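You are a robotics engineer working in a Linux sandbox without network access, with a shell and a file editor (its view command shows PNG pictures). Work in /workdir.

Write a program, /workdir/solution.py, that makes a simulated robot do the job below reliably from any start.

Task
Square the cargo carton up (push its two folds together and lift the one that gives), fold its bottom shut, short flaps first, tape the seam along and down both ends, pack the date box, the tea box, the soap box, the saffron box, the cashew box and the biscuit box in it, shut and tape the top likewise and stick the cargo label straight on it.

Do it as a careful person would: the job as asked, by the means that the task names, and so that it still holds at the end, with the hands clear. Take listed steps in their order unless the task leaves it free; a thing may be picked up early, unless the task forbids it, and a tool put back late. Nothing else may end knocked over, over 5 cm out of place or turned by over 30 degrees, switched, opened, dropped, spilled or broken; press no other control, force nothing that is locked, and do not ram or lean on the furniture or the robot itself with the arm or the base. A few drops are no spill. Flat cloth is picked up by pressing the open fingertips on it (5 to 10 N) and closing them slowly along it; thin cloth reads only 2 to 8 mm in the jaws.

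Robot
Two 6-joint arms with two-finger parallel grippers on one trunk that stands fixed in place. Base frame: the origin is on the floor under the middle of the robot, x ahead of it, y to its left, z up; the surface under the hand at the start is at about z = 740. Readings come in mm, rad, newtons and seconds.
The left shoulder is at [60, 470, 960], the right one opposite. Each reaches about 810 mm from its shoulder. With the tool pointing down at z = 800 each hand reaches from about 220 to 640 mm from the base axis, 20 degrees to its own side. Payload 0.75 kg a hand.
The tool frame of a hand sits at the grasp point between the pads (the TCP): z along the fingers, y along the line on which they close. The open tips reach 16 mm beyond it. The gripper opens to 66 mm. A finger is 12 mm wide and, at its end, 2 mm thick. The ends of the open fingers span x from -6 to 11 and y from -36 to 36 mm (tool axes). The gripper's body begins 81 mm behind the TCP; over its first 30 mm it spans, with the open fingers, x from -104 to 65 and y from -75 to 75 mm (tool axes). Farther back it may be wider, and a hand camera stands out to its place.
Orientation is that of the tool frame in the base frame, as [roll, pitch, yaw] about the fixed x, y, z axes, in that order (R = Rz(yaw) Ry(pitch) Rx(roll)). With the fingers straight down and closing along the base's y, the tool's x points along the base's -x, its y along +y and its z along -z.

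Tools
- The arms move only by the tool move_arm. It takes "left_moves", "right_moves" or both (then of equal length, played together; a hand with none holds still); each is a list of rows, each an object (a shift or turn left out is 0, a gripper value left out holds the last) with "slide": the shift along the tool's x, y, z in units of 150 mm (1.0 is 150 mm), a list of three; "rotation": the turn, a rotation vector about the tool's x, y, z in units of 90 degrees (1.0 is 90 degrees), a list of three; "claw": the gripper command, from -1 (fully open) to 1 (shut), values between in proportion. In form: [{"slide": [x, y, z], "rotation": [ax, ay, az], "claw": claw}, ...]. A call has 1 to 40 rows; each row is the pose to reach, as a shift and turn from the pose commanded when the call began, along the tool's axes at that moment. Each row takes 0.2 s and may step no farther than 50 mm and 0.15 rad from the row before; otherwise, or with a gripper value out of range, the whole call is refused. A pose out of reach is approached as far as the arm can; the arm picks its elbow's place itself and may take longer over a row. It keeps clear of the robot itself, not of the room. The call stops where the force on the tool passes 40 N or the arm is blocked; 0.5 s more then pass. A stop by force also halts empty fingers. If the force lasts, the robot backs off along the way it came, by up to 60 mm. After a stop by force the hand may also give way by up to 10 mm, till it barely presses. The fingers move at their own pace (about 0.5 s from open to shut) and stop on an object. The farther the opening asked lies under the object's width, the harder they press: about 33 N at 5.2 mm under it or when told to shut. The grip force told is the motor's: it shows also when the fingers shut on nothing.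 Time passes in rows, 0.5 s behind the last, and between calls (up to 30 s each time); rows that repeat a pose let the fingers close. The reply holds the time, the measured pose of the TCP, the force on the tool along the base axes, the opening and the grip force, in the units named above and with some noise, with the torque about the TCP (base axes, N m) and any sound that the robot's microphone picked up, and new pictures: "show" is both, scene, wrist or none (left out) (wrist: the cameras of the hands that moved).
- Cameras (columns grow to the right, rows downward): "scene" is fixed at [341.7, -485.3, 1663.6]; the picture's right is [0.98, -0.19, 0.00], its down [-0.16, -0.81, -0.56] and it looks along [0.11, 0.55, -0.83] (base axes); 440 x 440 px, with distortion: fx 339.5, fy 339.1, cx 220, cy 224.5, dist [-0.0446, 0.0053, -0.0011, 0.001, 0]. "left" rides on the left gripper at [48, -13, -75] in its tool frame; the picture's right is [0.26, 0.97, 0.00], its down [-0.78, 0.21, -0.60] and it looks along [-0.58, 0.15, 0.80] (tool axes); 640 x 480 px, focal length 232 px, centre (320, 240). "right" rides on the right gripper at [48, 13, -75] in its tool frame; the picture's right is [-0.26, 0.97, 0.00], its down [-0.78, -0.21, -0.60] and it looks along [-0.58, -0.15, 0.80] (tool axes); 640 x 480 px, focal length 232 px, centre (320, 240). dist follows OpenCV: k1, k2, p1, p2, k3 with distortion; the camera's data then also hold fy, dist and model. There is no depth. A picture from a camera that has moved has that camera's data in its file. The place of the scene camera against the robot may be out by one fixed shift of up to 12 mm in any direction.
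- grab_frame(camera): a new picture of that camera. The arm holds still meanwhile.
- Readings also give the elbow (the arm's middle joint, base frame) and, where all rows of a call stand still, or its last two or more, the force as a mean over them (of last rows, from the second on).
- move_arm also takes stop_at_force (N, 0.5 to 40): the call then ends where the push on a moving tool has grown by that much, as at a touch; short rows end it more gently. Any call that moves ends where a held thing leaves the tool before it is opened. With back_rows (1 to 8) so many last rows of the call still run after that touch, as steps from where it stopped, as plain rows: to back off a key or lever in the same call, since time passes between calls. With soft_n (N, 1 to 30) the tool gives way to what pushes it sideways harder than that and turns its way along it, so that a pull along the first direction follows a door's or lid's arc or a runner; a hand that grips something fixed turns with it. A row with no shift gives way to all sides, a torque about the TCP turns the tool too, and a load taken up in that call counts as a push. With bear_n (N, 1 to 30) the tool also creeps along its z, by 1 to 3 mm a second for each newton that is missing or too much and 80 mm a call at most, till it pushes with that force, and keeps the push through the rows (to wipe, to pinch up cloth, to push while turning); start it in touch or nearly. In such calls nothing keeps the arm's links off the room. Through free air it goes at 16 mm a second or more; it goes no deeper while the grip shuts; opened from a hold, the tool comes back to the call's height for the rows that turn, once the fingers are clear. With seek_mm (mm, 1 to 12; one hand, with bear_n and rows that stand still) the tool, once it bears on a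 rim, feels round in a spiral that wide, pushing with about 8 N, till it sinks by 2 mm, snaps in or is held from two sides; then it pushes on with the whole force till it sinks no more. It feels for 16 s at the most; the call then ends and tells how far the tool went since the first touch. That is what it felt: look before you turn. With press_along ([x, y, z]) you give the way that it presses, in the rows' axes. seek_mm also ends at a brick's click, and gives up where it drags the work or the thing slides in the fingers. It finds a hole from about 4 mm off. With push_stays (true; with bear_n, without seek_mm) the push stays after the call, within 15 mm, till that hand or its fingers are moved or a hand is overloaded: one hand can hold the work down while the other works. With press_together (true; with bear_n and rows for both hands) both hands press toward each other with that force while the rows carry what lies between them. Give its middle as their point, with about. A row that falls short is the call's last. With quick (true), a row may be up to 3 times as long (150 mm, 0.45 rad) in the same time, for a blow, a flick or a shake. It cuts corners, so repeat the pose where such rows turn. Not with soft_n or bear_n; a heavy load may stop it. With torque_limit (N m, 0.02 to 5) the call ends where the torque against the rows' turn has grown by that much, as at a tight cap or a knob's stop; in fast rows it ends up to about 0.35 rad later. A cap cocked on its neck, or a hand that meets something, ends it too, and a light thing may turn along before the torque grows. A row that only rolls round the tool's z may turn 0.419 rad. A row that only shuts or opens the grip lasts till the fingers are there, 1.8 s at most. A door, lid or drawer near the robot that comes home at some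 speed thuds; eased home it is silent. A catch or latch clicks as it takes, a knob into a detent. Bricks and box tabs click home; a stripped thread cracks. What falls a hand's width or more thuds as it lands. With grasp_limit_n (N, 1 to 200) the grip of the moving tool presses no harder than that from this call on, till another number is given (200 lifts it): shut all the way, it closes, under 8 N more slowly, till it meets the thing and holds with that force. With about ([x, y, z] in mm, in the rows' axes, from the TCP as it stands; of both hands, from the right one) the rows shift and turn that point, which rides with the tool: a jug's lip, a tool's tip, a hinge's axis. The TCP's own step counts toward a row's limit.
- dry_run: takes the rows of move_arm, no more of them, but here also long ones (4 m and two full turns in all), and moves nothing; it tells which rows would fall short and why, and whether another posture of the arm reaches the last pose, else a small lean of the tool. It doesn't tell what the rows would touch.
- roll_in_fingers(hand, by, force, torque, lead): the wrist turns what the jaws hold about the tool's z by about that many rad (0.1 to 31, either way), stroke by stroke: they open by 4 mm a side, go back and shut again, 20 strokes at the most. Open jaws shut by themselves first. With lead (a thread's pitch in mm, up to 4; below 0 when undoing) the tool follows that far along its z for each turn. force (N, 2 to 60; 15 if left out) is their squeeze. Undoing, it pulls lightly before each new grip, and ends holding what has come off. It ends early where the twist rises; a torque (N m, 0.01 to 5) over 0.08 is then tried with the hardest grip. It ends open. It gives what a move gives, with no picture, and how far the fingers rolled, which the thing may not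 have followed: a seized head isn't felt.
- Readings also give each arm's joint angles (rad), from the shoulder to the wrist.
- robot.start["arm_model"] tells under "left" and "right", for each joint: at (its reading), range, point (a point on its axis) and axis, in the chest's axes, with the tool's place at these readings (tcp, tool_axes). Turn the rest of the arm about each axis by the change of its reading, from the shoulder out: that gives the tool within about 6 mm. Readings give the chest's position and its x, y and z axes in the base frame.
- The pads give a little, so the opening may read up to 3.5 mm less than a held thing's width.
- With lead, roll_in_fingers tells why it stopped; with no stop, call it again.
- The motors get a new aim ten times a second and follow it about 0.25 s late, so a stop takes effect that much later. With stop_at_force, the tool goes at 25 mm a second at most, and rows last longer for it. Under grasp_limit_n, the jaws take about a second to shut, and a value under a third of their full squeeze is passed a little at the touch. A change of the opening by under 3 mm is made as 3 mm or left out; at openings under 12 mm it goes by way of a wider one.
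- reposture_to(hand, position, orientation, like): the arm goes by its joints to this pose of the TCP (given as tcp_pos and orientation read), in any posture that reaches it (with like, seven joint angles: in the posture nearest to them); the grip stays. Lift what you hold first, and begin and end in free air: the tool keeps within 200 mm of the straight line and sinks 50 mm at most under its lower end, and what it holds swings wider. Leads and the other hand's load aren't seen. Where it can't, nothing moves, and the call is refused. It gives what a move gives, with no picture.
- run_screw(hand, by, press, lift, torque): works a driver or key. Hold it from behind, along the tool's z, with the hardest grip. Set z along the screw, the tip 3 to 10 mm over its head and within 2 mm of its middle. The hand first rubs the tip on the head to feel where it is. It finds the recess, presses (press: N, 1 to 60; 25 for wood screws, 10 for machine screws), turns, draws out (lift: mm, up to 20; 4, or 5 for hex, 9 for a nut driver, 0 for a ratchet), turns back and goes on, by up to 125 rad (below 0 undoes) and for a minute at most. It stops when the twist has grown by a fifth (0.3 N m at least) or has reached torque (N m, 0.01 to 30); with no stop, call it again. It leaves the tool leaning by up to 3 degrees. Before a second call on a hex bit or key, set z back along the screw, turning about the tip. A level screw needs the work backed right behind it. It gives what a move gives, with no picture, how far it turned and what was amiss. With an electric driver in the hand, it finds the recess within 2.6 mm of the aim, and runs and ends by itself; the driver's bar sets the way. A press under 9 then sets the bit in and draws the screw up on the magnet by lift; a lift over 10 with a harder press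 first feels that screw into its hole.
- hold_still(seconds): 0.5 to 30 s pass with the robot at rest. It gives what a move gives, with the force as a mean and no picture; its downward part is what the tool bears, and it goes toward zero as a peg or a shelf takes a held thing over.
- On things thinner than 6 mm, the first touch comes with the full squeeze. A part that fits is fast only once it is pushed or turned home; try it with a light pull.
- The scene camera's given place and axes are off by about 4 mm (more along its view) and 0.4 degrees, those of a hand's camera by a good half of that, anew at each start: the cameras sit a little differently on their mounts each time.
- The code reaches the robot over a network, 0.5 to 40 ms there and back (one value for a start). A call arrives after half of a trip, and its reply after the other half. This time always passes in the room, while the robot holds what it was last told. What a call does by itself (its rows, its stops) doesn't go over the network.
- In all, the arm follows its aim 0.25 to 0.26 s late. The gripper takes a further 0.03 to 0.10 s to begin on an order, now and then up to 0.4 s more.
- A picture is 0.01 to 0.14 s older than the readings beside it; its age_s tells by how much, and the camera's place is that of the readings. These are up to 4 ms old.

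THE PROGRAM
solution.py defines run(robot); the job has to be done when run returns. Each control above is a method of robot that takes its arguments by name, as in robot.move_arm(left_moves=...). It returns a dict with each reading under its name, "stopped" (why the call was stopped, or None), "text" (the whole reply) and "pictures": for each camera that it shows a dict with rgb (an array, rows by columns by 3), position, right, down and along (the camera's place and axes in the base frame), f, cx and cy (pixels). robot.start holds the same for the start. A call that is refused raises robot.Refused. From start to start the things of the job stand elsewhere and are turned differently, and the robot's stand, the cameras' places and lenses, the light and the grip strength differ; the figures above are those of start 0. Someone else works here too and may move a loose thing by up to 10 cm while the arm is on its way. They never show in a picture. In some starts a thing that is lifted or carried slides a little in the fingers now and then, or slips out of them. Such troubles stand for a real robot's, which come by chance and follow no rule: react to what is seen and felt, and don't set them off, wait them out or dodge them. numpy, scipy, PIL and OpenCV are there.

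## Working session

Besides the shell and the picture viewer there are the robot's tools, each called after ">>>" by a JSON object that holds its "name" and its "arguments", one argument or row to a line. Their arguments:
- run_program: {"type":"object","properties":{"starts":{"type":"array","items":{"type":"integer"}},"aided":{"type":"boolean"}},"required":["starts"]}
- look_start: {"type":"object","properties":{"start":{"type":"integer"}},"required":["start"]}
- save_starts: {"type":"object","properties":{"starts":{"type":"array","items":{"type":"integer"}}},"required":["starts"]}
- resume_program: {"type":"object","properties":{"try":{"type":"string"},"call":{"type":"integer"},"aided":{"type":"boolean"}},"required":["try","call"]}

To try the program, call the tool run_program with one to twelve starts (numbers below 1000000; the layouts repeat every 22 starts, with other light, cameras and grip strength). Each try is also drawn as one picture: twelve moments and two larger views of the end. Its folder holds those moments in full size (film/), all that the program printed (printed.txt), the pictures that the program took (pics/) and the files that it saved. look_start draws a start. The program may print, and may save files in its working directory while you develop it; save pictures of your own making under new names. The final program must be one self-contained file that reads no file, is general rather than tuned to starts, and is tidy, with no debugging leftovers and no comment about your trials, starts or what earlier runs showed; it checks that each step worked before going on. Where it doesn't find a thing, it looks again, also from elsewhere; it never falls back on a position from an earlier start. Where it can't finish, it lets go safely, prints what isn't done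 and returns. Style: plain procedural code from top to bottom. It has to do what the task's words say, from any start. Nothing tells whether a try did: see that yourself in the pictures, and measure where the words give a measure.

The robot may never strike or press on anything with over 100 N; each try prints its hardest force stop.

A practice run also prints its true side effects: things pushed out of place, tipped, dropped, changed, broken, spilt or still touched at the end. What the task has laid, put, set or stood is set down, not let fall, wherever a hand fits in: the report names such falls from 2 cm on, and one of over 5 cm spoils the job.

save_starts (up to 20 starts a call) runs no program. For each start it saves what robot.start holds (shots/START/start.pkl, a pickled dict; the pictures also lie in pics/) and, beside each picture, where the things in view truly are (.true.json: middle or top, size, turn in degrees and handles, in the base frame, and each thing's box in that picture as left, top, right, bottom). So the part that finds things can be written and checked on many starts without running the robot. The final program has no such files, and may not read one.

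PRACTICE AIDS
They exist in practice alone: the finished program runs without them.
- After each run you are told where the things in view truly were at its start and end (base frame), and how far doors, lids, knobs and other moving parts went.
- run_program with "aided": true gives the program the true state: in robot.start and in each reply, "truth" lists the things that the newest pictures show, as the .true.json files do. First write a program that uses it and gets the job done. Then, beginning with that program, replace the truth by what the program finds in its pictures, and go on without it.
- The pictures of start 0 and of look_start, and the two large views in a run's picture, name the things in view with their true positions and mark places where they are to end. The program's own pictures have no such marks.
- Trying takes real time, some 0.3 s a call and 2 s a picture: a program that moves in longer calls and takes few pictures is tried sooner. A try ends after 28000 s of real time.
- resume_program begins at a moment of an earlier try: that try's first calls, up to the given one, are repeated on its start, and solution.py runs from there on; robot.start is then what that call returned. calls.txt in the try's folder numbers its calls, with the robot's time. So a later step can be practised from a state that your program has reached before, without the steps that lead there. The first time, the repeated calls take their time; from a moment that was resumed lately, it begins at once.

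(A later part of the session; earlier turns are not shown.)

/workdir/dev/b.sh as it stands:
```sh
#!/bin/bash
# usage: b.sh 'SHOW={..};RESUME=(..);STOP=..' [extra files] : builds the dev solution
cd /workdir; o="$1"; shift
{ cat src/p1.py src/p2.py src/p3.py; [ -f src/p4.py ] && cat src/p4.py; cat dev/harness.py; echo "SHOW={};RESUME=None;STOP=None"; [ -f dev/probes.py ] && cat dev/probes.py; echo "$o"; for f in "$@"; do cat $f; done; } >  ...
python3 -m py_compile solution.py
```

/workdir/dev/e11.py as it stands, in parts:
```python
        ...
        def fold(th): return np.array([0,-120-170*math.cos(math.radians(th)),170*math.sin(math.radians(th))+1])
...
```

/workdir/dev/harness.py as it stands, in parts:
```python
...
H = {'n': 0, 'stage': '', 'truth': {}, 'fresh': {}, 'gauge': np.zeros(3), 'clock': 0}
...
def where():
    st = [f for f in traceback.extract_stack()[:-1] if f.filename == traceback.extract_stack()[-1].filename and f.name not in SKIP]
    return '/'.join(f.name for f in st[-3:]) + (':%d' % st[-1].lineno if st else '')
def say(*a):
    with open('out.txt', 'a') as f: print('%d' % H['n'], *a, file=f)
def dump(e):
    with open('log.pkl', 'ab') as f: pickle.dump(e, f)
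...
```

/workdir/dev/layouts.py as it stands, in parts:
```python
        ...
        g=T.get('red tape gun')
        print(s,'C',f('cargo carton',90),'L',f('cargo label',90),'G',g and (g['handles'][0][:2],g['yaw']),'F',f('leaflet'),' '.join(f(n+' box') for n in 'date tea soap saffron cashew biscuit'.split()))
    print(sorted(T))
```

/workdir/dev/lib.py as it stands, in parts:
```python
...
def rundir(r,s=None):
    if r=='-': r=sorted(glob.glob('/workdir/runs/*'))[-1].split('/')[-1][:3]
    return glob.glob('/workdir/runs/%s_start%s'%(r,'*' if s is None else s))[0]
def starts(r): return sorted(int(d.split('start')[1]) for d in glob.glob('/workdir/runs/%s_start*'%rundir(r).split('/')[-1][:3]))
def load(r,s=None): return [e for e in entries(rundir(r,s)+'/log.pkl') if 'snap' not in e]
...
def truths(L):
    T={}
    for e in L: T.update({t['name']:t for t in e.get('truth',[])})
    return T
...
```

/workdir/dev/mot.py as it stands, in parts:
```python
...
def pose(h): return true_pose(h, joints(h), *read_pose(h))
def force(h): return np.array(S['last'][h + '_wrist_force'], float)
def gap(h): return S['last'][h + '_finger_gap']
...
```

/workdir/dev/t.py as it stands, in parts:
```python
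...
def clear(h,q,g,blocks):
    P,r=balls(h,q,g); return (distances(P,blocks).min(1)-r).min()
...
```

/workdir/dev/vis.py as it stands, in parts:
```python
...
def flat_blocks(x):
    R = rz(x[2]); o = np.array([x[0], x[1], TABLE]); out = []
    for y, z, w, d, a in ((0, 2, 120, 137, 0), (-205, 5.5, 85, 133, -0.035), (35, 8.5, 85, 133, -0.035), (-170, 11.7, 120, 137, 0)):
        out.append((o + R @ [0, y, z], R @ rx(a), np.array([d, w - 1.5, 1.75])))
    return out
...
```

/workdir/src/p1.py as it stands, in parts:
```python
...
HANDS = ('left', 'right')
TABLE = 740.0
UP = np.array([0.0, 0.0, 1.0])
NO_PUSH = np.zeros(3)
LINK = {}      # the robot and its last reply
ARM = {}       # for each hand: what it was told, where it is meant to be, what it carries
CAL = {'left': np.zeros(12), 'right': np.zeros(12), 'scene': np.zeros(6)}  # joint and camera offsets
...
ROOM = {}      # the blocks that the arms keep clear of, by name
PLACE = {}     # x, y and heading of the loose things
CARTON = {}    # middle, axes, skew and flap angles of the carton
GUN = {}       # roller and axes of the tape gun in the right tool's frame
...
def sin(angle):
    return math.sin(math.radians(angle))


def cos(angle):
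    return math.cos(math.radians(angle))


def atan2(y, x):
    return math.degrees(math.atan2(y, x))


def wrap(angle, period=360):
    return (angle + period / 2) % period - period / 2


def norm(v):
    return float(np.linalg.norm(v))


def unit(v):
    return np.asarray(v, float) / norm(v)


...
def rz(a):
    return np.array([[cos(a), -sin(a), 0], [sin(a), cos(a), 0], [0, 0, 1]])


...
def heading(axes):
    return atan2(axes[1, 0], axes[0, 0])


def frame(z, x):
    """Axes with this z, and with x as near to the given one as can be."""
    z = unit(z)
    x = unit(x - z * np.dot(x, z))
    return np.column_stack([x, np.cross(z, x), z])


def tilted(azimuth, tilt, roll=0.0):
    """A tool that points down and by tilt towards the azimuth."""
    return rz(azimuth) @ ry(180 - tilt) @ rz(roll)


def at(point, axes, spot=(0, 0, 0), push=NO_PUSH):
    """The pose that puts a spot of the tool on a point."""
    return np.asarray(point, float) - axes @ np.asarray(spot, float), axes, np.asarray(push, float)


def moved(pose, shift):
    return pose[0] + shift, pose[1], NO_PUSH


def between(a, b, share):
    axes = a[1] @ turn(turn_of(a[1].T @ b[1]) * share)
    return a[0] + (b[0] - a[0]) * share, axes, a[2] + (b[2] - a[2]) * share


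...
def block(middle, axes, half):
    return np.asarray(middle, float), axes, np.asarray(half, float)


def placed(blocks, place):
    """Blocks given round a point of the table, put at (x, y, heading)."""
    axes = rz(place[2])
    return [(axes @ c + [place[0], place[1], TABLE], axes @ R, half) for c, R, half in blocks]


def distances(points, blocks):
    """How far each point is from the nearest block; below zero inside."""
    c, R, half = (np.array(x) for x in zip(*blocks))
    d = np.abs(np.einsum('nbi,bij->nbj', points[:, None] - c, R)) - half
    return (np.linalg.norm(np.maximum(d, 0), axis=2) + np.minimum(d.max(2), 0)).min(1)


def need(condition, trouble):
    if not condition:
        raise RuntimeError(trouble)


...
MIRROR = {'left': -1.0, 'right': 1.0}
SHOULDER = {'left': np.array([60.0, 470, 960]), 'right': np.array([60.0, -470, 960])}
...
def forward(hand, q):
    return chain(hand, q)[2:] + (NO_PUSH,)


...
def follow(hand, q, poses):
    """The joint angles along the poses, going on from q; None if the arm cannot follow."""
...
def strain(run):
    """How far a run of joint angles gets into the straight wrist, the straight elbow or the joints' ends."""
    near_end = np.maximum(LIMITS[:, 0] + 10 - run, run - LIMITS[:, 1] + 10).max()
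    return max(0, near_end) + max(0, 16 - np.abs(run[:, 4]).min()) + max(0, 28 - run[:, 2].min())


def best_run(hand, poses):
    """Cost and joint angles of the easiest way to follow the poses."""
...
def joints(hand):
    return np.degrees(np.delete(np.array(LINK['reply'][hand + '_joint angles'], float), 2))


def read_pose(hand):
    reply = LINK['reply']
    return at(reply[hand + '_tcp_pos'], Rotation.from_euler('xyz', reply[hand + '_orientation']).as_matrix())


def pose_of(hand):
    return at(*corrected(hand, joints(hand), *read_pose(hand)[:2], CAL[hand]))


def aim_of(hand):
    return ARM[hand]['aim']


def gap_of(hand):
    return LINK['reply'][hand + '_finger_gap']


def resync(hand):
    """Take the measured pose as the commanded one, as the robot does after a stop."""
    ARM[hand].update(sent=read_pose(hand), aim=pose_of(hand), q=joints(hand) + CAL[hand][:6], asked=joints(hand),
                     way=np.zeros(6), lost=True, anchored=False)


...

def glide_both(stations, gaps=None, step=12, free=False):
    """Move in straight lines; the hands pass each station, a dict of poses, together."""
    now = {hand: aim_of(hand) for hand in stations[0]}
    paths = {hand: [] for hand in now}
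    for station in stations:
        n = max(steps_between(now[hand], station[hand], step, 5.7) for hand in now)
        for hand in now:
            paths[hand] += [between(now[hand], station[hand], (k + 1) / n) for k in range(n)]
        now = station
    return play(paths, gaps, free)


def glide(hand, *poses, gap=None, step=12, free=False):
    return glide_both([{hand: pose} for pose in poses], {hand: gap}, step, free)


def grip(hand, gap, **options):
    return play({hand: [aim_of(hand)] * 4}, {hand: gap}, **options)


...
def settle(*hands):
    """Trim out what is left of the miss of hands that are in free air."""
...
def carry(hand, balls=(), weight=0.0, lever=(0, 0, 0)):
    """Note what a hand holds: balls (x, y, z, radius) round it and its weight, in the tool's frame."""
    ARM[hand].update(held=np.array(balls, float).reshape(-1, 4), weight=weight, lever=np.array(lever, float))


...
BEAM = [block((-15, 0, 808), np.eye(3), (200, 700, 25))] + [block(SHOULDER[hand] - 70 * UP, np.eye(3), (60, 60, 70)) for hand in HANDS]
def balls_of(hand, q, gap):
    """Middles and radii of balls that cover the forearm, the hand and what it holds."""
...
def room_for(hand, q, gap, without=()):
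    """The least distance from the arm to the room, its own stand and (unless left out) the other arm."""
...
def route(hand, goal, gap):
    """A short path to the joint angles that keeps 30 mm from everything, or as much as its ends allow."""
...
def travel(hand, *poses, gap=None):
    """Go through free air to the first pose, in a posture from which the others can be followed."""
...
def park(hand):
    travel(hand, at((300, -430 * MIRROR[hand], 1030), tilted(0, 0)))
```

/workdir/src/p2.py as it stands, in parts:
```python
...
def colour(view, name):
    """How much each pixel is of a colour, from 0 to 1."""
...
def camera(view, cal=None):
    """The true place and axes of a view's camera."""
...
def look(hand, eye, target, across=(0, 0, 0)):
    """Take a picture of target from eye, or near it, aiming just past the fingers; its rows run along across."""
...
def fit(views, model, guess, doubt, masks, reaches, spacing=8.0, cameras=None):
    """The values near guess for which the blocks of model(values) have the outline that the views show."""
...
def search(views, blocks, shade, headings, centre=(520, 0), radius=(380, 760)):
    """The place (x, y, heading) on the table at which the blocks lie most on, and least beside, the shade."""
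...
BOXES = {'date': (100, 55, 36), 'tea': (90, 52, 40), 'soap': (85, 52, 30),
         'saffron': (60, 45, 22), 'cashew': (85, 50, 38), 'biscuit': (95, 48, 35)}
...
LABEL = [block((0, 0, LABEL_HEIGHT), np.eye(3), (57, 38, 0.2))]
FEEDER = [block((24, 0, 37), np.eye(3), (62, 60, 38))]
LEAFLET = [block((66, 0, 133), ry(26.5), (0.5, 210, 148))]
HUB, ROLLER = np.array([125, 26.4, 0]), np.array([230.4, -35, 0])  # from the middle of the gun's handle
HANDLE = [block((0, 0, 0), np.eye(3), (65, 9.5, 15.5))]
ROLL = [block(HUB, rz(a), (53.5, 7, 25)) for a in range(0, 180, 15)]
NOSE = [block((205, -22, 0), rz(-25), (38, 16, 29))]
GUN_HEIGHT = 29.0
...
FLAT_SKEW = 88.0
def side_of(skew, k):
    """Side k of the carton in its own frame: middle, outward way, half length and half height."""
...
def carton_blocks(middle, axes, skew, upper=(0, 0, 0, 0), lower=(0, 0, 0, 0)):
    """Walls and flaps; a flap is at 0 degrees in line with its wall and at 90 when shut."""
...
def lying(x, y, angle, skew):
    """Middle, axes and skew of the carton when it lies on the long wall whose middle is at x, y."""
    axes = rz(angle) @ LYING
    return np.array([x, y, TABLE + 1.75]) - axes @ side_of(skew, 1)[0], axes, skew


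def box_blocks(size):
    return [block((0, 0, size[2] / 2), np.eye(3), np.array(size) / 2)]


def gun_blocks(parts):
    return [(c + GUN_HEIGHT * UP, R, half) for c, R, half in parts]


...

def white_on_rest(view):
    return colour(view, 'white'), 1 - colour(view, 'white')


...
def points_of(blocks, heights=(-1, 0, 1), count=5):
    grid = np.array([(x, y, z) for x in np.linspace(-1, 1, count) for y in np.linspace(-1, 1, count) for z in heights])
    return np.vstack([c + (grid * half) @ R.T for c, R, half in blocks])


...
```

```bash
cd /workdir; python3 - <<'E'
s=open('src/p2.py').read()
s=s.replace('''NOSE = [''','''HUB_FACE = [block(HUB + 24 * UP, rz(a), (37.7, 5, 1)) for a in range(0, 180, 15)]
NOSE = [''')
s=s.replace('''def white_on_rest(view):''','''def red_on_rest(view):
    return colour(view, 'red'), 1 - colour(view, 'red')


def white_on_rest(view):''')
s=s.replace("FEEDER = [block((24, 0, 37), np.eye(3), (62, 60, 38))]","FEEDER = [block((26, 0, 37), np.eye(3), (60, 60, 38))]")
s=s.replace('''def gun_blocks(parts):''','''def flat_blocks(skew):
    return [(c - TABLE * UP, R, half) for c, R, half in carton_blocks(*lying(0, 0, 0, skew))]


def gun_blocks(parts):''')
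open('src/p2.py','w').write(s)
E
cat > src/p3.py <<'E'
# ---------------------------------------------------------------- finding the things

# for each thing: what the pictures show of it, its colours, its masks and the headings that it can have
THINGS = {name: (box_blocks(size), (name,), on_table, range(0, 180, 10)) for name, size in BOXES.items()}
THINGS['gun'] = (gun_blocks(HANDLE + ROLL), ('red', 'tape'), gun_on_table, range(0, 360, 10))
THINGS['label'] = (LABEL, ('white',), white_on_rest, range(-60, 61, 10))
THINGS['leaflet'] = (LEAFLET, ('white',), white_on_table, range(-40, 41, 5))
THINGS['carton'] = (flat_blocks(FLAT_SKEW), ('brown',), card_on_table, range(-50, 51, 3))
UNSEEN_PARTS = {'gun': gun_blocks(NOSE), 'label': FEEDER}
STANCES = [(81, 3, 128, -67, 40, -98), (72, -4, 130, -58, 29, -105), (28, -10, 143, 85, 27, -39), (-36, -31, 149, 56, 89, 14),
           (31, -15, 147, 88, 26, 90), (-3, 34, 83, 58, 91, 129), (79, 29, 87, -48, 61, 64), (68, 10, 117, -54, 37, 63)]
HAND_DOUBT = [2, 1.5, 1.5, 4, 4, 4, 1.5, 1.5, 1.5, 0.2, 0.2, 0.2]
SCENE_DOUBT = [7, 7, 7, 0.3, 0.3, 0.3]


def beside(place, x, y, z):
    """A point given from a place on the table."""
    return np.array([place[0], place[1], TABLE]) + rz(place[2]) @ [x, y, z]


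def note_place(name, place):
    PLACE[name] = np.array(place[:3], float)
    ROOM[name] = placed(THINGS[name][0] + UNSEEN_PARTS.get(name, []), place)


def note_carton(**news):
    CARTON.update(news)
    ROOM['carton'] = carton_blocks(**CARTON)


def calibrate():
    """Work out the offsets of joints and cameras from views of the flat carton."""
    def offsets(values):
        return {'left': values[3:15], 'right': values[15:27], 'scene': values[27:]}

    blocks, _, masks, _ = THINGS['carton']
    for hand in HANDS[::-1]:
        park(hand)
    for _ in range(3):
        views = shoot('scene')
        place = find(views, *THINGS['carton'])[1]
        for hand in HANDS:
            for stance in STANCES:
                play({hand: route(hand, np.array(stance, float), 66)}, {hand: 66}, free=True)
                views += shoot(hand)
            park(hand)
        if norm(find(shoot('scene'), *THINGS['carton'], place)[1] - place) > 4:
            continue
        values = fit(views, lambda v: placed(blocks, v), np.r_[place, np.zeros(30)], [30, 30, 6] + 2 * HAND_DOUBT + SCENE_DOUBT,
                     masks, (60, 40, 25, 10, 4, 3), 12.0, lambda v: [camera(view, offsets(v)) for view in views])
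        CAL.update(offsets(values))
        for hand in HANDS:
            resync(hand)
        if all(agreement([view for view in views if view['name'] == name], placed(blocks, values), masks) > 0.75 for name in CAL):
            note_place('carton', values)
            return
    need(False, 'the views of the flat carton do not agree')


def sweep(hand, variant=0):
    """Views of the hand's half of the table."""
    views = []
    for x in (320, 560):
        spot = np.array([x, -MIRROR[hand] * (400, 240, 520)[variant], TABLE])
        views += look(hand, spot + [(320 - x) / 2, 0, 340], spot + [50, 0, 0], (0, 1, 0))
    return views


def look_at(hand, name, place):
    """A near view of a thing from above."""
    spot = np.mean([c for c, _, _ in placed(THINGS[name][0][:2], place)], 0)
    towards = (SHOULDER[hand] - spot) * [0.2, 0.2, 0]
    return look(hand, spot + towards + (260 if name == 'gun' else 210) * UP, spot, rz(place[2])[:, 0])


def locate(name, hand, views=()):
    """Find a thing in the views, or else in new ones from nearer and from elsewhere. Tells how far it was off."""
    known = PLACE.get(name)
    score, place = find(views, *THINGS[name], known) if views else (0, known)
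    for attempt in range(6):
        if score > 0.55:
            break
        views = (sweep(hand, attempt // 2) if attempt % 2 else look_at(hand, name, place)) + shoot('scene')
        score, place = find(views, *THINGS[name], known if attempt % 2 else place)
    need(score > 0.55, 'the %s is nowhere to be seen' % name)
    if known is not None:
        place[2] = known[2] + wrap(place[2] - known[2], 180 if name in BOXES else 360)
    note_place(name, place)
    return np.inf if known is None else norm(place - known)


def survey():
    for hand in HANDS:
        ARM[hand] = {}
        carry(hand)
        resync(hand)
    ROOM['table'] = [block((700, 0, TABLE - 20), np.eye(3), (500, 900, 20))]
    ROOM['unseen'] = [block((700, 0, TABLE), np.eye(3), (500, 900, 80)), block((900, 0, TABLE), np.eye(3), (240, 340, 270))]
    calibrate()
    views = sweep('left') + sweep('right') + shoot('scene')
    score, place = find(views, *THINGS['leaflet'])
    if score > 0.35:
        note_place('leaflet', place)
    for name in ('gun', 'label'):
        locate(name, 'right', views)
    park('right')
    for name in BOXES:
        locate(name, 'left', views)
    del ROOM['unseen']


def see_carton(lies=False):
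    """Bring the carton's place, skew and flaps up to date; if it is not where it should be, search for it."""
    old = dict(CARTON)

    def state(values):
        if lies:
            return dict(old, **dict(zip(('middle', 'axes', 'skew'), lying(*values[:4]))))
        return dict(old, middle=np.r_[values[:2], old['middle'][2]], axes=rz(values[2]), skew=values[3], upper=values[4:])

    def model(values):
        return carton_blocks(**state(values))

    guess = np.r_[PLACE['carton'], old['skew']] if lies else np.r_[old['middle'][:2], heading(old['axes']), old['skew'], old['upper']]
    doubt = [20, 20, 6, 20 if lies else 6] + [8] * (len(guess) - 4)
    views = shoot('scene', *HANDS)
    for attempt in range(4):
        start = guess.copy()
        if attempt:
            shape = [(c - TABLE * UP, R, half) for c, R, half in model(np.r_[0, 0, 0, guess[3:]])]
            start[:3] = search(views, shape, lambda view: colour(view, 'brown') - colour(view, 'table'),
                               guess[2] + np.arange(-48, 49, 6), guess[:2], (160, 160))
        values = fit(views, model, start, doubt, card_in_room, (20, 10, 5, 3))
        if agreement(views, model(values), card_in_room) > 0.72:
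            PLACE['carton'] = values[:3]
            note_carton(**state(values))
            return
        if attempt:
            for hand in HANDS:
                if not len(ARM[hand]['held']) and not norm(aim_of(hand)[2]):
                    views += look(hand, old['middle'] + [-60 * attempt, -200 * MIRROR[hand], 280], old['middle'])
    need(False, 'the carton is not to be seen as it should be')


def lack_of_room(hand, poses, gap, without=(), wanted=12):
    """How badly the poses suit an arm: zero if it follows them at ease and keeps clear of the room."""
    run = best_run(hand, poses)[1]
    if run is None:
        return 1000.0
    return strain(run) + sum(max(0, wanted - room_for(hand, q, gap, without + HANDS)) for q in run)


def crowding(blocks, wanted=15):
    """By how much these blocks of the carton come too near to the other things."""
    others = BEAM + [b for name, thing in ROOM.items() if name not in ('carton', 'table') for b in thing]
    return max(0, wanted - min(distances(points_of(blocks, (-1, 1), 3), others).min(), distances(points_of(others, (-1, 1), 3), blocks).min()))


E
cat > src/p4.py <<'E'
# ---------------------------------------------------------------- squaring the carton and standing it up

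TIP = (2, 0, 16)
ON_FLAPS, ON_BOTTOM = TABLE + 136.8, TABLE + 52.5   # the height of the carton's middle


def missed(hand):
    return norm(pose_of(hand)[0] - aim_of(hand)[0])


def drag(name, goal, spots, force):
    """Slide a thing over the table under open fingertips; spots tells where on it each hand presses."""
    start = PLACE[name]

    def press(hand, tilt, share, lift=0, push=0):
        way = beside(start, *spots[hand]) - SHOULDER[hand]
        place = start + (goal - start) * share
        axes = tilted(atan2(way[1], way[0]) + (place[2] - start[2]) / 2, tilt)
        return at(beside(place, *spots[hand]) + lift * UP, axes, TIP, -push * UP)

    tilts = {hand: min(range(10, 55, 5), key=lambda t: t / 50 + lack_of_room(
        hand, [press(hand, t, 0, 50), press(hand, t, 0), press(hand, t, 1)], 66, (name, 'table'))) for hand in spots}

    def station(*where):
        return {hand: press(hand, tilts[hand], *where) for hand in spots}

    for hand in spots:
        travel(hand, station(0, 50)[hand], station(0)[hand], station(1)[hand], gap=66)
    if locate(name, list(spots)[-1], shoot('scene', *spots)) > 12:
        return
    glide_both([station(0, 12)], free=True)
    glide_both([station(0), station(0, 0, force)], step=5)
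    glide_both([station(1, 0, force), station(1), station(1, 12)], step=8)
    glide_both([station(1, 70)], step=20, free=True)
    note_place(name, goal)
    locate(name, list(spots)[-1], shoot('scene', *spots))


def left_fold(place, y, z, push=NO_PUSH):
    """Shut fingertips beside the lying carton's left fold."""
    return at(beside(place, 0, 125 + y, z), tilted(place[2] - 90, 28, -90), TIP, rz(place[2]) @ push)


def right_fold(place, angle, y=0, z=0, push=NO_PUSH):
    """Shut fingertips in the right fold when its wall has risen by angle."""
    point = beside(place, 0, y - 120 - 170 * cos(angle), z + 1.5 + 170 * sin(angle))
    return at(point, tilted(place[2] + 90, np.interp(angle, [0, 90, 140], [30, 42, 32]), 90), TIP, rz(place[2]) @ push)


def pinch(middle, axes, skew, back=0):
    """The left hand's hold on the long bottom flap of side 3."""
    return at(middle + axes @ (side_of(skew, 3)[0] + 112 * UP), axes @ frame((-sin(18), 0, -cos(18)), (1, 0, 0)), (2, 0, back))


def squaring_cost(place):
    cost = crowding(placed(flat_blocks(FLAT_SKEW), place), 10) + crowding(placed(flat_blocks(-45), place), 10)
    cost += lack_of_room('left', [left_fold(place, 3, 40), left_fold(place, 3, 0)], 0, ('carton', 'table'))
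    cost += lack_of_room('right', [right_fold(place, a, -12) for a in (2, 45, 90, 135)], 0, ('carton', 'table'))
    return cost + lack_of_room('left', [pinch(*lying(*place, 0), back) for back in (60, 0)], 36, ('carton',), 16)


def make_room():
    """Slide the flat carton to where both folds can be got at and it can be opened past square."""
    for _ in range(3):
        start = PLACE['carton']
        places = [start] + [np.array([x, y, a], float) for x in range(420, 541, 20) for y in range(30, 151, 20) for a in (-12, 0, 12)]
        costs = [squaring_cost(place) + norm(place - start) / 40 for place in places]
        if costs[0] < min(costs) + 3:
            return
        drag('carton', places[int(np.argmin(costs))], {'left': (0, 60, 9), 'right': (0, -210, 13)}, 6)


def table_under(hand, pose):
    """Press on the table at a pose and tell by how much the hand's height reads too high there."""
    glide(hand, moved(pose, 8 * UP), step=10, free=True)
    glide(hand, pose, pose[:2] + (-5 * UP,), step=3)
    return pose_of(hand)[0][2] - pose[0][2]


def open_tube(higher):
    """Push the folds together till the right one gives, lift it and fold the carton over past square."""
    place, start = PLACE['carton'], max(2, 90 - CARTON['skew'])
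    flat = start < 8
    arc = [right_fold(place, a) for a in np.linspace(start, 135, 8)]
    travel('left', left_fold(place, 3, 50), left_fold(place, 3, 0), gap=0)
    travel('right', right_fold(place, start, -22, 50), *arc, gap=0)
    see_carton(lies=True)
    if norm(PLACE['carton'] - place) > 8:
        return
    place = PLACE['carton']
    low = table_under('left', left_fold(place, 3, 0))
    high = higher + (table_under('right', right_fold(place, 0, -16, -1.5)) if flat else 0)
    glide('right', right_fold(place, start, -16, high + 4 * flat), step=4)
    glide('right', right_fold(place, start, -10, high), step=3, free=True)
    place = np.r_[beside(place, 0, 4, 0)[:2], place[2]]

    def squeeze(angle, force):
        way = unit([0, 240 + 170 * cos(angle), -170 * sin(angle)])
        return {'left': left_fold(place, -1, low, -force * way - 3 * UP),
                'right': right_fold(place, angle, -2, high * max(0, 1 - angle / 30), force * way)}

    ramp_up = ((2, 0), (2, 6), (2, 14), (8, 18), (14, 18), (20, 15), (30, 12), (45, 8), (60, 6), (70, 5), (85, 4))
    glide_both([squeeze(start, 0)] + [squeeze(angle, force) for angle, force in ramp_up if angle >= start], step=5)
    glide_both([{'left': left_fold(place, 8, 14), 'right': right_fold(place, 88, push=-3 * UP)}], step=6)
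    glide('left', left_fold(place, 30, 130), left_fold(place, 190, 190), step=20)
    note_carton(**dict(zip(('middle', 'axes', 'skew'), lying(*place, 2))))
    glide('right', *[right_fold(place, angle, push=-3 * UP) for angle in range(96, 139, 6)], step=6)
    wait(6)
    glide('right', *[right_fold(place, angle, z=(138 - angle) / 4) for angle in range(130, 79, -10)], step=8)
    glide('right', right_fold(place, 80, -50, 70), step=20, free=True)
    PLACE['carton'] = place
    skews = (0, 30, 60, FLAT_SKEW)
    views = shoot('scene', *HANDS)
    note_carton(skew=max(skews, key=lambda skew: agreement(views, placed(flat_blocks(skew), place), card_in_room)))
    see_carton(lies=True)


def square():
    make_room()
    note_carton(**dict(zip(('middle', 'axes', 'skew'), lying(*PLACE['carton'], FLAT_SKEW))), upper=(0,) * 4, lower=(0,) * 4)
    for higher in (0, 0, 2, -2, 4):
        open_tube(higher)
        if abs(CARTON['skew']) < 15:
            return
    need(False, 'the carton does not stay open')


def carry_by_flap(goal, lift):
    """Take the open carton by a flap and stand it at goal with its bottom up."""
    skew = CARTON['skew']
    start, end = at(CARTON['middle'], CARTON['axes']), at(np.r_[goal[:2], ON_FLAPS], rz(goal[2]))
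    way = [between(moved(start, lift * UP), moved(end, min(lift, 55) * UP), k / 8) for k in range(9)]
    poses = [pinch(*pose[:2], skew) for pose in [start] + way + [end]]
    hover = pinch(*start[:2], skew, 60)
    travel('left', hover, *poses, gap=36)
    see_carton(lies=start[1][2, 2] < 0.5)
    if norm(CARTON['middle'] - start[0]) > 15:
        return
    poses[0] = pinch(CARTON['middle'], CARTON['axes'], CARTON['skew'])
    settle('left')
    glide('left', poses[0])
    grip('left', 0)
    if gap_of('left') < 0.4:
        grip('left', 36)
        glide('left', hover)
        return
    carry('left', weight=1.3, lever=(0, -87, 112))
    glide('left', *poses[1:-1], step=10)
    glide('left', moved(poses[-1], 10 * UP), step=8)
    carry('left')
    glide('left', moved(poses[-1], -2 * UP), step=4)
    grip('left', 36)
    glide('left', pinch(*end[:2], skew, 60), free=True)
    note_carton(middle=end[0], axes=end[1])
    see_carton()


def off_from(goal):
    """How far the carton is from a place; a degree counts as 2 mm."""
    return norm(np.r_[CARTON['middle'][:2] - goal[:2], 2 * wrap(heading(CARTON['axes']) - goal[2])])


def work_place():
    return np.array([398.0, -39, 149])


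def stand_up():
    goal = work_place()
    park('right')
    for _ in range(5):
        stands = CARTON['axes'][2, 2] > 0.5
        if stands and off_from(goal) < 16:
            return
        carry_by_flap(goal, 15 if stands else 90)
    need(False, 'the carton does not stand where it can be worked on')


E
cat > src/p9.py <<'E'
STEPS = [('survey', survey), ('square', square), ('stand', stand_up)]


def run(robot):
    LINK.update(robot=robot, reply=robot.start)
    for number, (name, step) in enumerate(STEPS):
        step()
E
sed -i 's#cat src/p1.py src/p2.py src/p3.py; \[ -f src/p4.py \] && cat src/p4.py;#cat src/p?.py;#' dev/b.sh
cat > dev/dr.py <<'E'
# kinematic dry run: python3 dev/dr.py layouts [-v stage]
import sys,traceback; exec(open('/workdir/dev/lib.py').read())
LAY=pickle.load(open('/workdir/dev/layouts.pkl','rb')); V=sys.argv[sys.argv.index('-v')+1].split(',') if '-v' in sys.argv else []
CAL0={k:v*0 for k,v in CAL.items()}; D={}
def motor_pose(hand,q,pose): ARM[hand].update(q=q,aim=pose[:3],asked=q); return forward(hand,q)
def anchor(hand): pass
def gap_of(h): return max(D['gap'][h],D.get('held',2))
def setr():
    for h in HANDS:
        p,R,_=forward(h,ARM[h]['q']); LINK['reply'].update({h+'_tcp_pos':p,h+'_orientation':Rotation.from_matrix(R).as_euler('xyz'),h+'_joint angles':np.radians(np.insert(ARM[h]['q'],2,0))})
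def play(paths,gaps=None,free=False,**o):
    n=len(next(iter(paths.values()))); gaps={h:g if isinstance(g,list) else [g]*n for h,g in {**dict.fromkeys(paths),**(gaps or {})}.items()}
    runs={h:follow(h,ARM[h]['q'],p) for h,p in paths.items()}; st=[f for f in traceback.extract_stack() if '/src/' in f.filename and f.name not in('glide','glide_both','grip')]
    tag='/'.join(f.name for f in st[-2:])+':%d'%st[-1].lineno
    need(all(r is not None for r in runs.values()),'out of reach %s %s'%(tag,[h for h in runs if runs[h] is None])); W={}
    for i in range(n):
        for h in paths:
            if np.abs(runs[h][i]-ARM[h]['q']).max()>26: W[h[0]+' jump']=min(W.get(h[0]+' jump',0),-np.abs(runs[h][i]-ARM[h]['q']).max())
            ARM[h].update(q=runs[h][i],aim=paths[h][i][:3])
            if gaps[h][i] is not None: D['gap'][h]=gaps[h][i]
        B={h:balls_of(h,ARM[h]['q'],D['gap'][h]) for h in HANDS}
        def put(k,v,lim):
            if v<lim: W[k]=min(W.get(k,99),v)
        put('arms',(np.linalg.norm(B['left'][0][:,None]-B['right'][0],axis=2)-B['left'][1][:,None]-B['right'][1]).min(),8)
        for h in paths:
            P,r=B[h]; body=np.r_[0:11,len(r)-8:len(r)]; put(h[0]+' beam',(distances(P,BEAM)-r).min(),13)
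            if len(paths[h][i])<4: put(h[0]+' strain',-strain(runs[h][i][None]),-4)
            for k,bl in ROOM.items():
                d=distances(P,bl)-r; put(h[0]+' '+k,(d[body] if k in('carton','table',D.get('target')) and len(paths[h][i])<4 else d).min(),6)
    D['rows']+=n+3; setr(); W={k:v for k,v in W.items() if 'unseen' not in k}
    if W: D['warn'].setdefault(tag,{}).update({k:min(v,D['warn'].get(tag,{}).get(k,99)) for k,v in W.items()})
    if D['stage'] in V: print('  ',tag,n,*['%s %s %s'%(h[0],aim_of(h)[0].round(),ARM[h]['q'].round().astype(int)) for h in paths],{k:round(v) for k,v in W.items()})
    return True
def wait(t): D['rows']+=5*t
def shoot(*n): return [0]
def calibrate():
    for h in HANDS[::-1]: park(h)
    note_place('carton',D['lay']['flat'])
def find(views,blocks,*a):
    n=[k for k in THINGS if THINGS[k][0] is blocks][0]; return 0.9,np.array(PLACE.get(n,D['lay'].get(n)),float)
def see_carton(lies=False):
    if lies: note_carton(**dict(zip(('middle','axes','skew'),lying(*PLACE['carton'],CARTON['skew']))))
def agreement(*a): return 0.9
exec(open('/workdir/dev/drstubs.py').read())
for s in (range(20) if sys.argv[1]=='all' else eval('['+sys.argv[1]+']')):
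    for g in (ARM,ROOM,PLACE,CARTON,GUN): g.clear()
    st=pickle.load(open('/workdir/shots/%d/start.pkl'%s,'rb')); LINK['reply']=dict(st,stopped=None,text=''); D.update(lay=LAY[s],gap={h:66 for h in HANDS},rows=0,warn={},info=[]); t0=time.time()
    try:
        for name,step in STEPS:
            D['stage']=name; step()
            if '-to' in sys.argv and name==sys.argv[sys.argv.index('-to')+1]: break
    except RuntimeError as e: D['info'].append('FAIL %s: %s'%(D['stage'],e))
    print(s,'%ds cpu %d'%(D['rows']/5,time.time()-t0),*D['info'],'|','; '.join('%s %s'%(t.split('/')[-1] if 'travel' not in t else t,','.join('%s %d'%x for x in w.items())) for t,w in D['warn'].items()))
E
cat > dev/drstubs.py <<'E'
_drag=drag
def drag(name,goal,*a):
    D['info'].append('drag %s %s->%s'%(name,PLACE[name].round(),goal.round())); D['target']=name; _drag(name,goal,*a)
_mr=make_room
def make_room():
    _mr(); D['info'].append('cost %.0f'%squaring_cost(PLACE['carton']))
E
cat > /tmp/a.py <<'E'
exec(open('/workdir/dev/lib.py').read())
P=pickle.load(open('/workdir/dev/layouts.pkl','rb'))
for r in ('072','081'):
  for s in starts(r):
    L=load(r,s) if r=='081' else pickle.load(open(rundir(r,s)+'/log.pkl','rb')); g=truths(L).get('red tape gun')
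    if g: P[s]['gun']=np.r_[g['handles'][0][:2],g['yaw']]; print(s,P[s]['gun'],end=' ')
P[6]['gun']=P[15]['gun']=P[3]['gun']; P[13]['gun']=P[8]['gun']=P[17]['gun']=P[9]['gun']
pickle.dump(P,open('/workdir/dev/layouts.pkl','wb'))
E
python3 /tmp/a.py; time python3 dev/dr.py all
```

```text
0 [ 741. -480.   92.] 3 [ 524. -466.   80.] 9 [ 624. -466.   80.] 18 [ 540. -484.   88.] 0 [ 741. -480.   92.] 1 [ 605. -450.   65.] 2 [ 610. -474.   65.] 3 [ 524. -466.   80.] 5 [ 712. -451.   82.] 7 [ 524. -466.   80.] 11 [ 593. -466.   68.] 12 [ 593. -499.  103.] 14 [ 525. -413.   74.] 19 [ 639. -545.   80.] 0 107s cpu 4 drag carton [427. 107.  17.]->[480.  50.   0.] cost 16 | table_under:75 r label -2; table_under:76 r label -2; open_tube:93 r label -2; open_tube:94 r label -1; open_tube:103 r label 0; open_tube:107 r carton -22; open_tube:109 r carton -18
1 104s cpu 2 drag carton [430. 120.  -9.]->[420.  90.  12.] cost 31 | table_under:75 r label 5; table_under:76 r label -2; open_tube:93 r label 0; open_tube:94 r label 4; open_tube:103 r label 4; open_tube:107 r carton -22,r strain -10; open_tube:109 r carton -18; carry_by_flap/travel:448 l beam 1; carry_by_flap:141 l beam 1
2 59s cpu 2 drag carton [429. 113.   0.]->[480.  70.   0.] cost 3 FAIL square: out of reach square/open_tube:107 ['right'] | 
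3 109s cpu 4 drag carton [370. 135.   0.]->[460.  90. -12.] cost 14 | table_under:75 r label -2; table_under:76 r label -2; open_tube:93 r label -2; open_tube:94 r label -2; open_tube:103 r label 0; open_tube:107 r carton -22; open_tube:109 r carton -18
4 61s cpu 1 drag carton [420. 135.   0.]->[520.  50. -12.] cost 17 FAIL square: out of reach square/open_tube:107 ['right'] | table_under:75 r label 5; table_under:76 r label -2; open_tube:93 r label 0; open_tube:94 r label 4; open_tube:103 r label 4
5 30s cpu 1 drag carton [391. 111.  11.]->[460.  70.  12.] cost 29 FAIL square: a pose is out of the right arm's reach | 
6 61s cpu 1 drag carton [370. 135.   0.]->[480.  90. -12.] cost 10 FAIL square: out of reach square/open_tube:107 ['right'] | table_under:75 r label 5; table_under:76 r label -2; open_tube:93 r label 1; open_tube:94 r label 4; open_tube:103 r label 4
7 61s cpu 1 drag carton [370. 135.   0.]->[480.  90. -12.] cost 10 FAIL square: out of reach square/open_tube:107 ['right'] | table_under:75 r label 5; table_under:76 r label -2; open_tube:93 r label 1; open_tube:94 r label 4; open_tube:103 r label 4
8 30s cpu 1 drag carton [470. 135.   0.]->[520.  30.   0.] cost 31 FAIL square: a pose is out of the right arm's reach | 
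9 31s cpu 1 drag carton [470. 135.   0.]->[520.  30.   0.] cost 31 FAIL square: a pose is out of the right arm's reach | 
10 105s cpu 4 drag carton [464. 135.   9.]->[500.  30.   0.] cost 25 | open_tube:107 r carton -22; open_tube:109 r carton -18
11 62s cpu 2 drag carton [311. 112.   1.]->[460.  90.   0.] cost 12 FAIL square: out of reach square/open_tube:107 ['right'] | 
12 61s cpu 2 drag carton [376.  77.  14.]->[480.  70.   0.] cost 11 FAIL square: out of reach square/open_tube:107 ['right'] | table_under:75 r gun 4; table_under:76 r gun -1; open_tube:93 r gun 0; open_tube:94 r gun 5
13 30s cpu 2 drag carton [470. 135.   0.]->[520.  30.   0.] cost 31 FAIL square: a pose is out of the right arm's reach | 
14 31s cpu 1 drag carton [513. 170.   1.]->[440. 110.   0.] cost 20 FAIL square: a pose is out of the right arm's reach | 
15 109s cpu 6 drag carton [370. 135.   0.]->[480.  70. -12.] cost 8 | table_under:75 r label 5; table_under:76 r label -2; open_tube:93 r label 1; open_tube:94 r label 4; open_tube:103 r label 4; open_tube:107 r carton -22; open_tube:109 r carton -18
16 62s cpu 2 drag carton [379.  94.  28.]->[520.  50. -12.] cost 2 FAIL square: out of reach square/open_tube:107 ['right'] | table_under:76 r label 3
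17 30s cpu 2 drag carton [470. 135.   0.]->[520.  30.   0.] cost 31 FAIL square: a pose is out of the right arm's reach | 
18 110s cpu 4 drag carton [383. 102.   4.]->[520.  30. -12.] cost 12 | table_under:76 r gun 1; open_tube:93 r gun 4; open_tube:107 r carton -22; open_tube:109 r carton -18
19 105s cpu 4 drag carton [431.  49.   4.]->[500.  30.   0.] cost 8 | table_under:75 r label 5; table_under:76 r label -2; open_tube:93 r label 0; open_tube:94 r label 4; open_tube:103 r label 4; open_tube:107 r carton -22; open_tube:109 r carton -18
real	0m59.835s
user	0m59.507s
sys	0m0.069s
```

```bash
cd /workdir; python3 - <<'E'
s=open('src/p4.py').read()
a=s.index('def squaring_cost'); b=s.index('def make_room')
s=s[:a]+'''def in_the_middle(place):
    """Where the open carton gets to when it is pushed sideways to the middle of the table."""
    return np.r_[beside(place, 0, min(0, 10 - place[1]), 0)[:2], place[2]]


def squaring_cost(place):
    middle = in_the_middle(place)
    arc = [right_fold(place, 0, -16), right_fold(place, 45), right_fold(place, 88), right_fold(middle, 88), right_fold(middle, 138)]
    cost = crowding(placed(flat_blocks(FLAT_SKEW), place), 10) + crowding(placed(flat_blocks(-45), middle), 10)
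    cost += lack_of_room('left', [left_fold(place, 3, 0)], 0, ('carton', 'table')) + lack_of_room('right', arc, 0, ('carton', 'table'))
    return cost + lack_of_room('left', [pinch(*lying(*middle, 0), back) for back in (60, 0)], 36, ('carton',), 16)


'''+s[b:]
s=s.replace("arc = [right_fold(place, a) for a in np.linspace(start, 135, 8)]","arc = [right_fold(place, a) for a in np.linspace(start, 88, 5)] + [right_fold(in_the_middle(place), a) for a in (88, 113, 138)]")
s=s.replace('''    glide_both([{'left': left_fold(place, 8, 14), 'right': right_fold(place, 88, push=-3 * UP)}], step=6)
    glide('left', left_fold(place, 30, 130), left_fold(place, 190, 190), step=20)
''','''    glide_both([{'left': left_fold(place, 4, 20), 'right': right_fold(place, 85, push=-3 * UP)}], step=5)
    place = in_the_middle(place)
    glide_both([{'left': left_fold(place, -3, 20), 'right': right_fold(place, 85, push=-2 * UP)}], step=8)
    glide('left', left_fold(place, 20, 30), left_fold(place, 45, 150), left_fold(place, 205, 200), step=20)
''')
s=s.replace("range(30, 151, 20) for a","range(50, 171, 20) for a").replace("np.interp(angle, [0, 90, 140], [30, 42, 32])","np.interp(angle, [0, 90, 140], [26, 42, 36])")
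open('src/p4.py','w').write(s)
E
sed -i "s/put(h\[0\]+' '+k,(d\[body\]/if k!='carton' or 'open_tube' not in tag: put(h[0]+' '+k,(d[body]/; s/d=distances(P,bl)-r; if/d=distances(P,bl)-r\n                if/" dev/dr.py; time python3 dev/dr.py all
```

```text
0 107s cpu 3 drag carton [427. 107.  17.]->[460.  90.  12.] cost 4 | 
1 112s cpu 3 drag carton [430. 120.  -9.]->[460. 130.  12.] cost 0 | 
2 108s cpu 4 drag carton [429. 113.   0.]->[480.  70.   0.] cost 2 | 
3 112s cpu 4 drag carton [370. 135.   0.]->[480. 150.   0.] cost 0 | 
4 112s cpu 3 drag carton [420. 135.   0.]->[460. 130.  12.] cost 0 | 
5 111s cpu 3 drag carton [391. 111.  11.]->[460. 130.  12.] cost 3 | 
6 110s cpu 2 drag carton [370. 135.   0.]->[460. 130.   0.] cost 11 | carry_by_flap/travel:448 l beam 5; carry_by_flap:149 l beam 11
7 112s cpu 5 drag carton [370. 135.   0.]->[480.  90. -12.] cost 13 | table_under:82 r label 0; open_tube:99 r label 3
8 110s cpu 4 drag carton [470. 135.   0.]->[520. 110.   0.] cost 7 | table_under:82 r label 3
9 110s cpu 4 drag carton [470. 135.   0.]->[480. 130.  12.] cost 7 | open_tube:115 r strain -7; open_tube:117 r strain -4
10 98s cpu 2 cost 0 | 
11 112s cpu 5 drag carton [311. 112.   1.]->[480.  90.   0.] cost 3 | 
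12 111s cpu 5 drag carton [376.  77.  14.]->[480.  90.   0.] cost 2 | 
13 110s cpu 4 drag carton [470. 135.   0.]->[520. 130.   0.] cost 7 | table_under:82 r label 3
14 112s cpu 4 drag carton [513. 170.   1.]->[520. 130. -12.] cost 2 | 
15 112s cpu 4 drag carton [370. 135.   0.]->[500. 150.   0.] cost 2 | 
16 114s cpu 4 drag carton [379.  94.  28.]->[520.  70. -12.] cost 0 | 
17 111s cpu 4 drag carton [470. 135.   0.]->[520. 150.   0.] cost 4 | 
18 111s cpu 5 drag carton [383. 102.   4.]->[480. 130.   0.] cost 0 | 
19 109s cpu 5 drag carton [431.  49.   4.]->[480.  50.  12.] cost 0 | 
real	1m24.686s
user	1m24.001s
sys	0m0.184s
```

```bash
cd /workdir; cat > dev/v.py <<'E'
# v.py run start n0 n1 : per-call table
import sys; exec(open('/workdir/dev/lib.py').read())
r,s=sys.argv[1],sys.argv[2]; L=load(r,s); n0,n1=int(sys.argv[3]),int(sys.argv[4]); old={}
f=lambda v:'(%s)'%' '.join('%.0f'%x for x in v)
for e in L:
    if not n0<=e['n']<=n1: continue
    CAL.update(e['cal']); LINK['reply']=e; o=[]
    for h in e['moved']:
        o.append('%s%s F%s g%.0f'%(h[0].upper(),f(pose_of(h)[0]-NEXT[h][0]) if (NEXT:=next((x['aim'] for x in L if x['n']==e['n']),None)) and NEXT.get(h) else '',f(e[h+'_wrist_force']),e[h+'_finger_gap']))
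    for t in e.get('truth',[]):
        n=t['name']; k=None
        if n=='cargo carton': k,v='C','%s y%.0f t%.0f'%(f(t['centre']),t['yaw'],t['tilt'])
        elif n.endswith('wall'): k,v='w','%.0f'%(t['now'] if 'back' not in n else 180-t['now'])
        elif n.endswith('flap'): k,v=''.join(w[0] for w in n.split()[2:4]),'%.0f'%t['now']
        elif len(sys.argv)>5 and any(x in n for x in sys.argv[5].split(',')): k,v=n[:9],'%s y%.0f t%.0f'%(f(t.get('centre',t.get('top'))),t['yaw'],t.get('tilt',0))
        if k and old.get(k,'0')!=v.replace('-0','0'): o.append(k+'='+v); old[k]=v.replace('-0','0')
    if o: print(e['n'],e['tag'].split('/')[-1],*o)
E
cat > dev/probes.py <<'E'
def tr(name): return H['truth'].get(name) if H['n'] - H['fresh'].get(name, -99) < 6 else None
_cal = calibrate
def calibrate():
    _cal(); t = H['truth'].get('cargo carton')
    if t: H['gauge'] = np.r_[np.array(t['centre'][:2]) - PLACE['carton'][:2], 0]; say('gauge', H['gauge'])
_see = see_carton
def see_carton(*a, **k):
    before = CARTON['middle'], heading(CARTON['axes']); r = _see(*a, **k); t = tr('cargo carton'); err = ''
    if t:
        w = [CARTON['middle'] + CARTON['axes'] @ side_of(CARTON['skew'], i)[0] + H['gauge'] - t['centre'] for i in (1, 3)]
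        walls = [x['now'] if 'back' not in n else 180 - x['now'] for n, x in H['truth'].items() if n.endswith('wall') and tr(n)]
        err = 'err %s %.1f true wall %s tilt %s' % (min(w, key=norm), wrap(heading(CARTON['axes']) - t['yaw'], 180), walls[:1], t['tilt'])
    say('see', where().split('/')[-2], CARTON['middle'], '%.0f skew %.0f' % (heading(CARTON['axes']), CARTON['skew']), np.round(CARTON['upper']).astype(int), 'moved %.0f' % norm(before[0] - CARTON['middle']), err,
        ' '.join(''.join(w[0] for w in n.split()[2:4]) + '%.0f' % x['now'] for n, x in H['truth'].items() if n.endswith('flap') and tr(n) and abs(x['now']) > 3))
    return r
_locate = locate
def locate(name, *a, **k):
    n0 = H['n']; r = _locate(name, *a, **k); t = H['truth'].get({'gun': 'red tape gun', 'label': 'cargo label', 'carton': 'cargo carton'}.get(name, name + ' box')); err = np.zeros(3)
    if t: err = np.r_[PLACE[name][:2] + H['gauge'][:2] - (t['handles'][0] if name == 'gun' else t['centre'])[:2], wrap(PLACE[name][2] - t['yaw'] - 90 * (name in ('label', 'carton')), 180)]
    if H['n'] > n0 or norm(err) > 7 or 6 < r < np.inf: say('locate', name, PLACE[name], 'off %.0f' % r, 'err', err, 'calls', H['n'] - n0)
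    return r
_drag = drag
def drag(name, goal, *a):
    say('drag', name, PLACE[name], goal); _drag(name, goal, *a)
E
dev/b.sh "SHOW={'open_tube':'scene','carry_by_flap':'scene'}"; cat > dev/o.sh <<'E'
#!/bin/bash
# o.sh [run] [width] : out.txt of all starts of the last run
r=${1:--}; [ $r = - ] && r=$(ls /workdir/runs | sort | tail -1 | cut -c1-3)
for d in /workdir/runs/${r}_*; do echo "## $(basename $d)"; grep -v "${3:-^$}" $d/out.txt | cut -c1-${2:-200}; done
E
```

```text
(no output)
```

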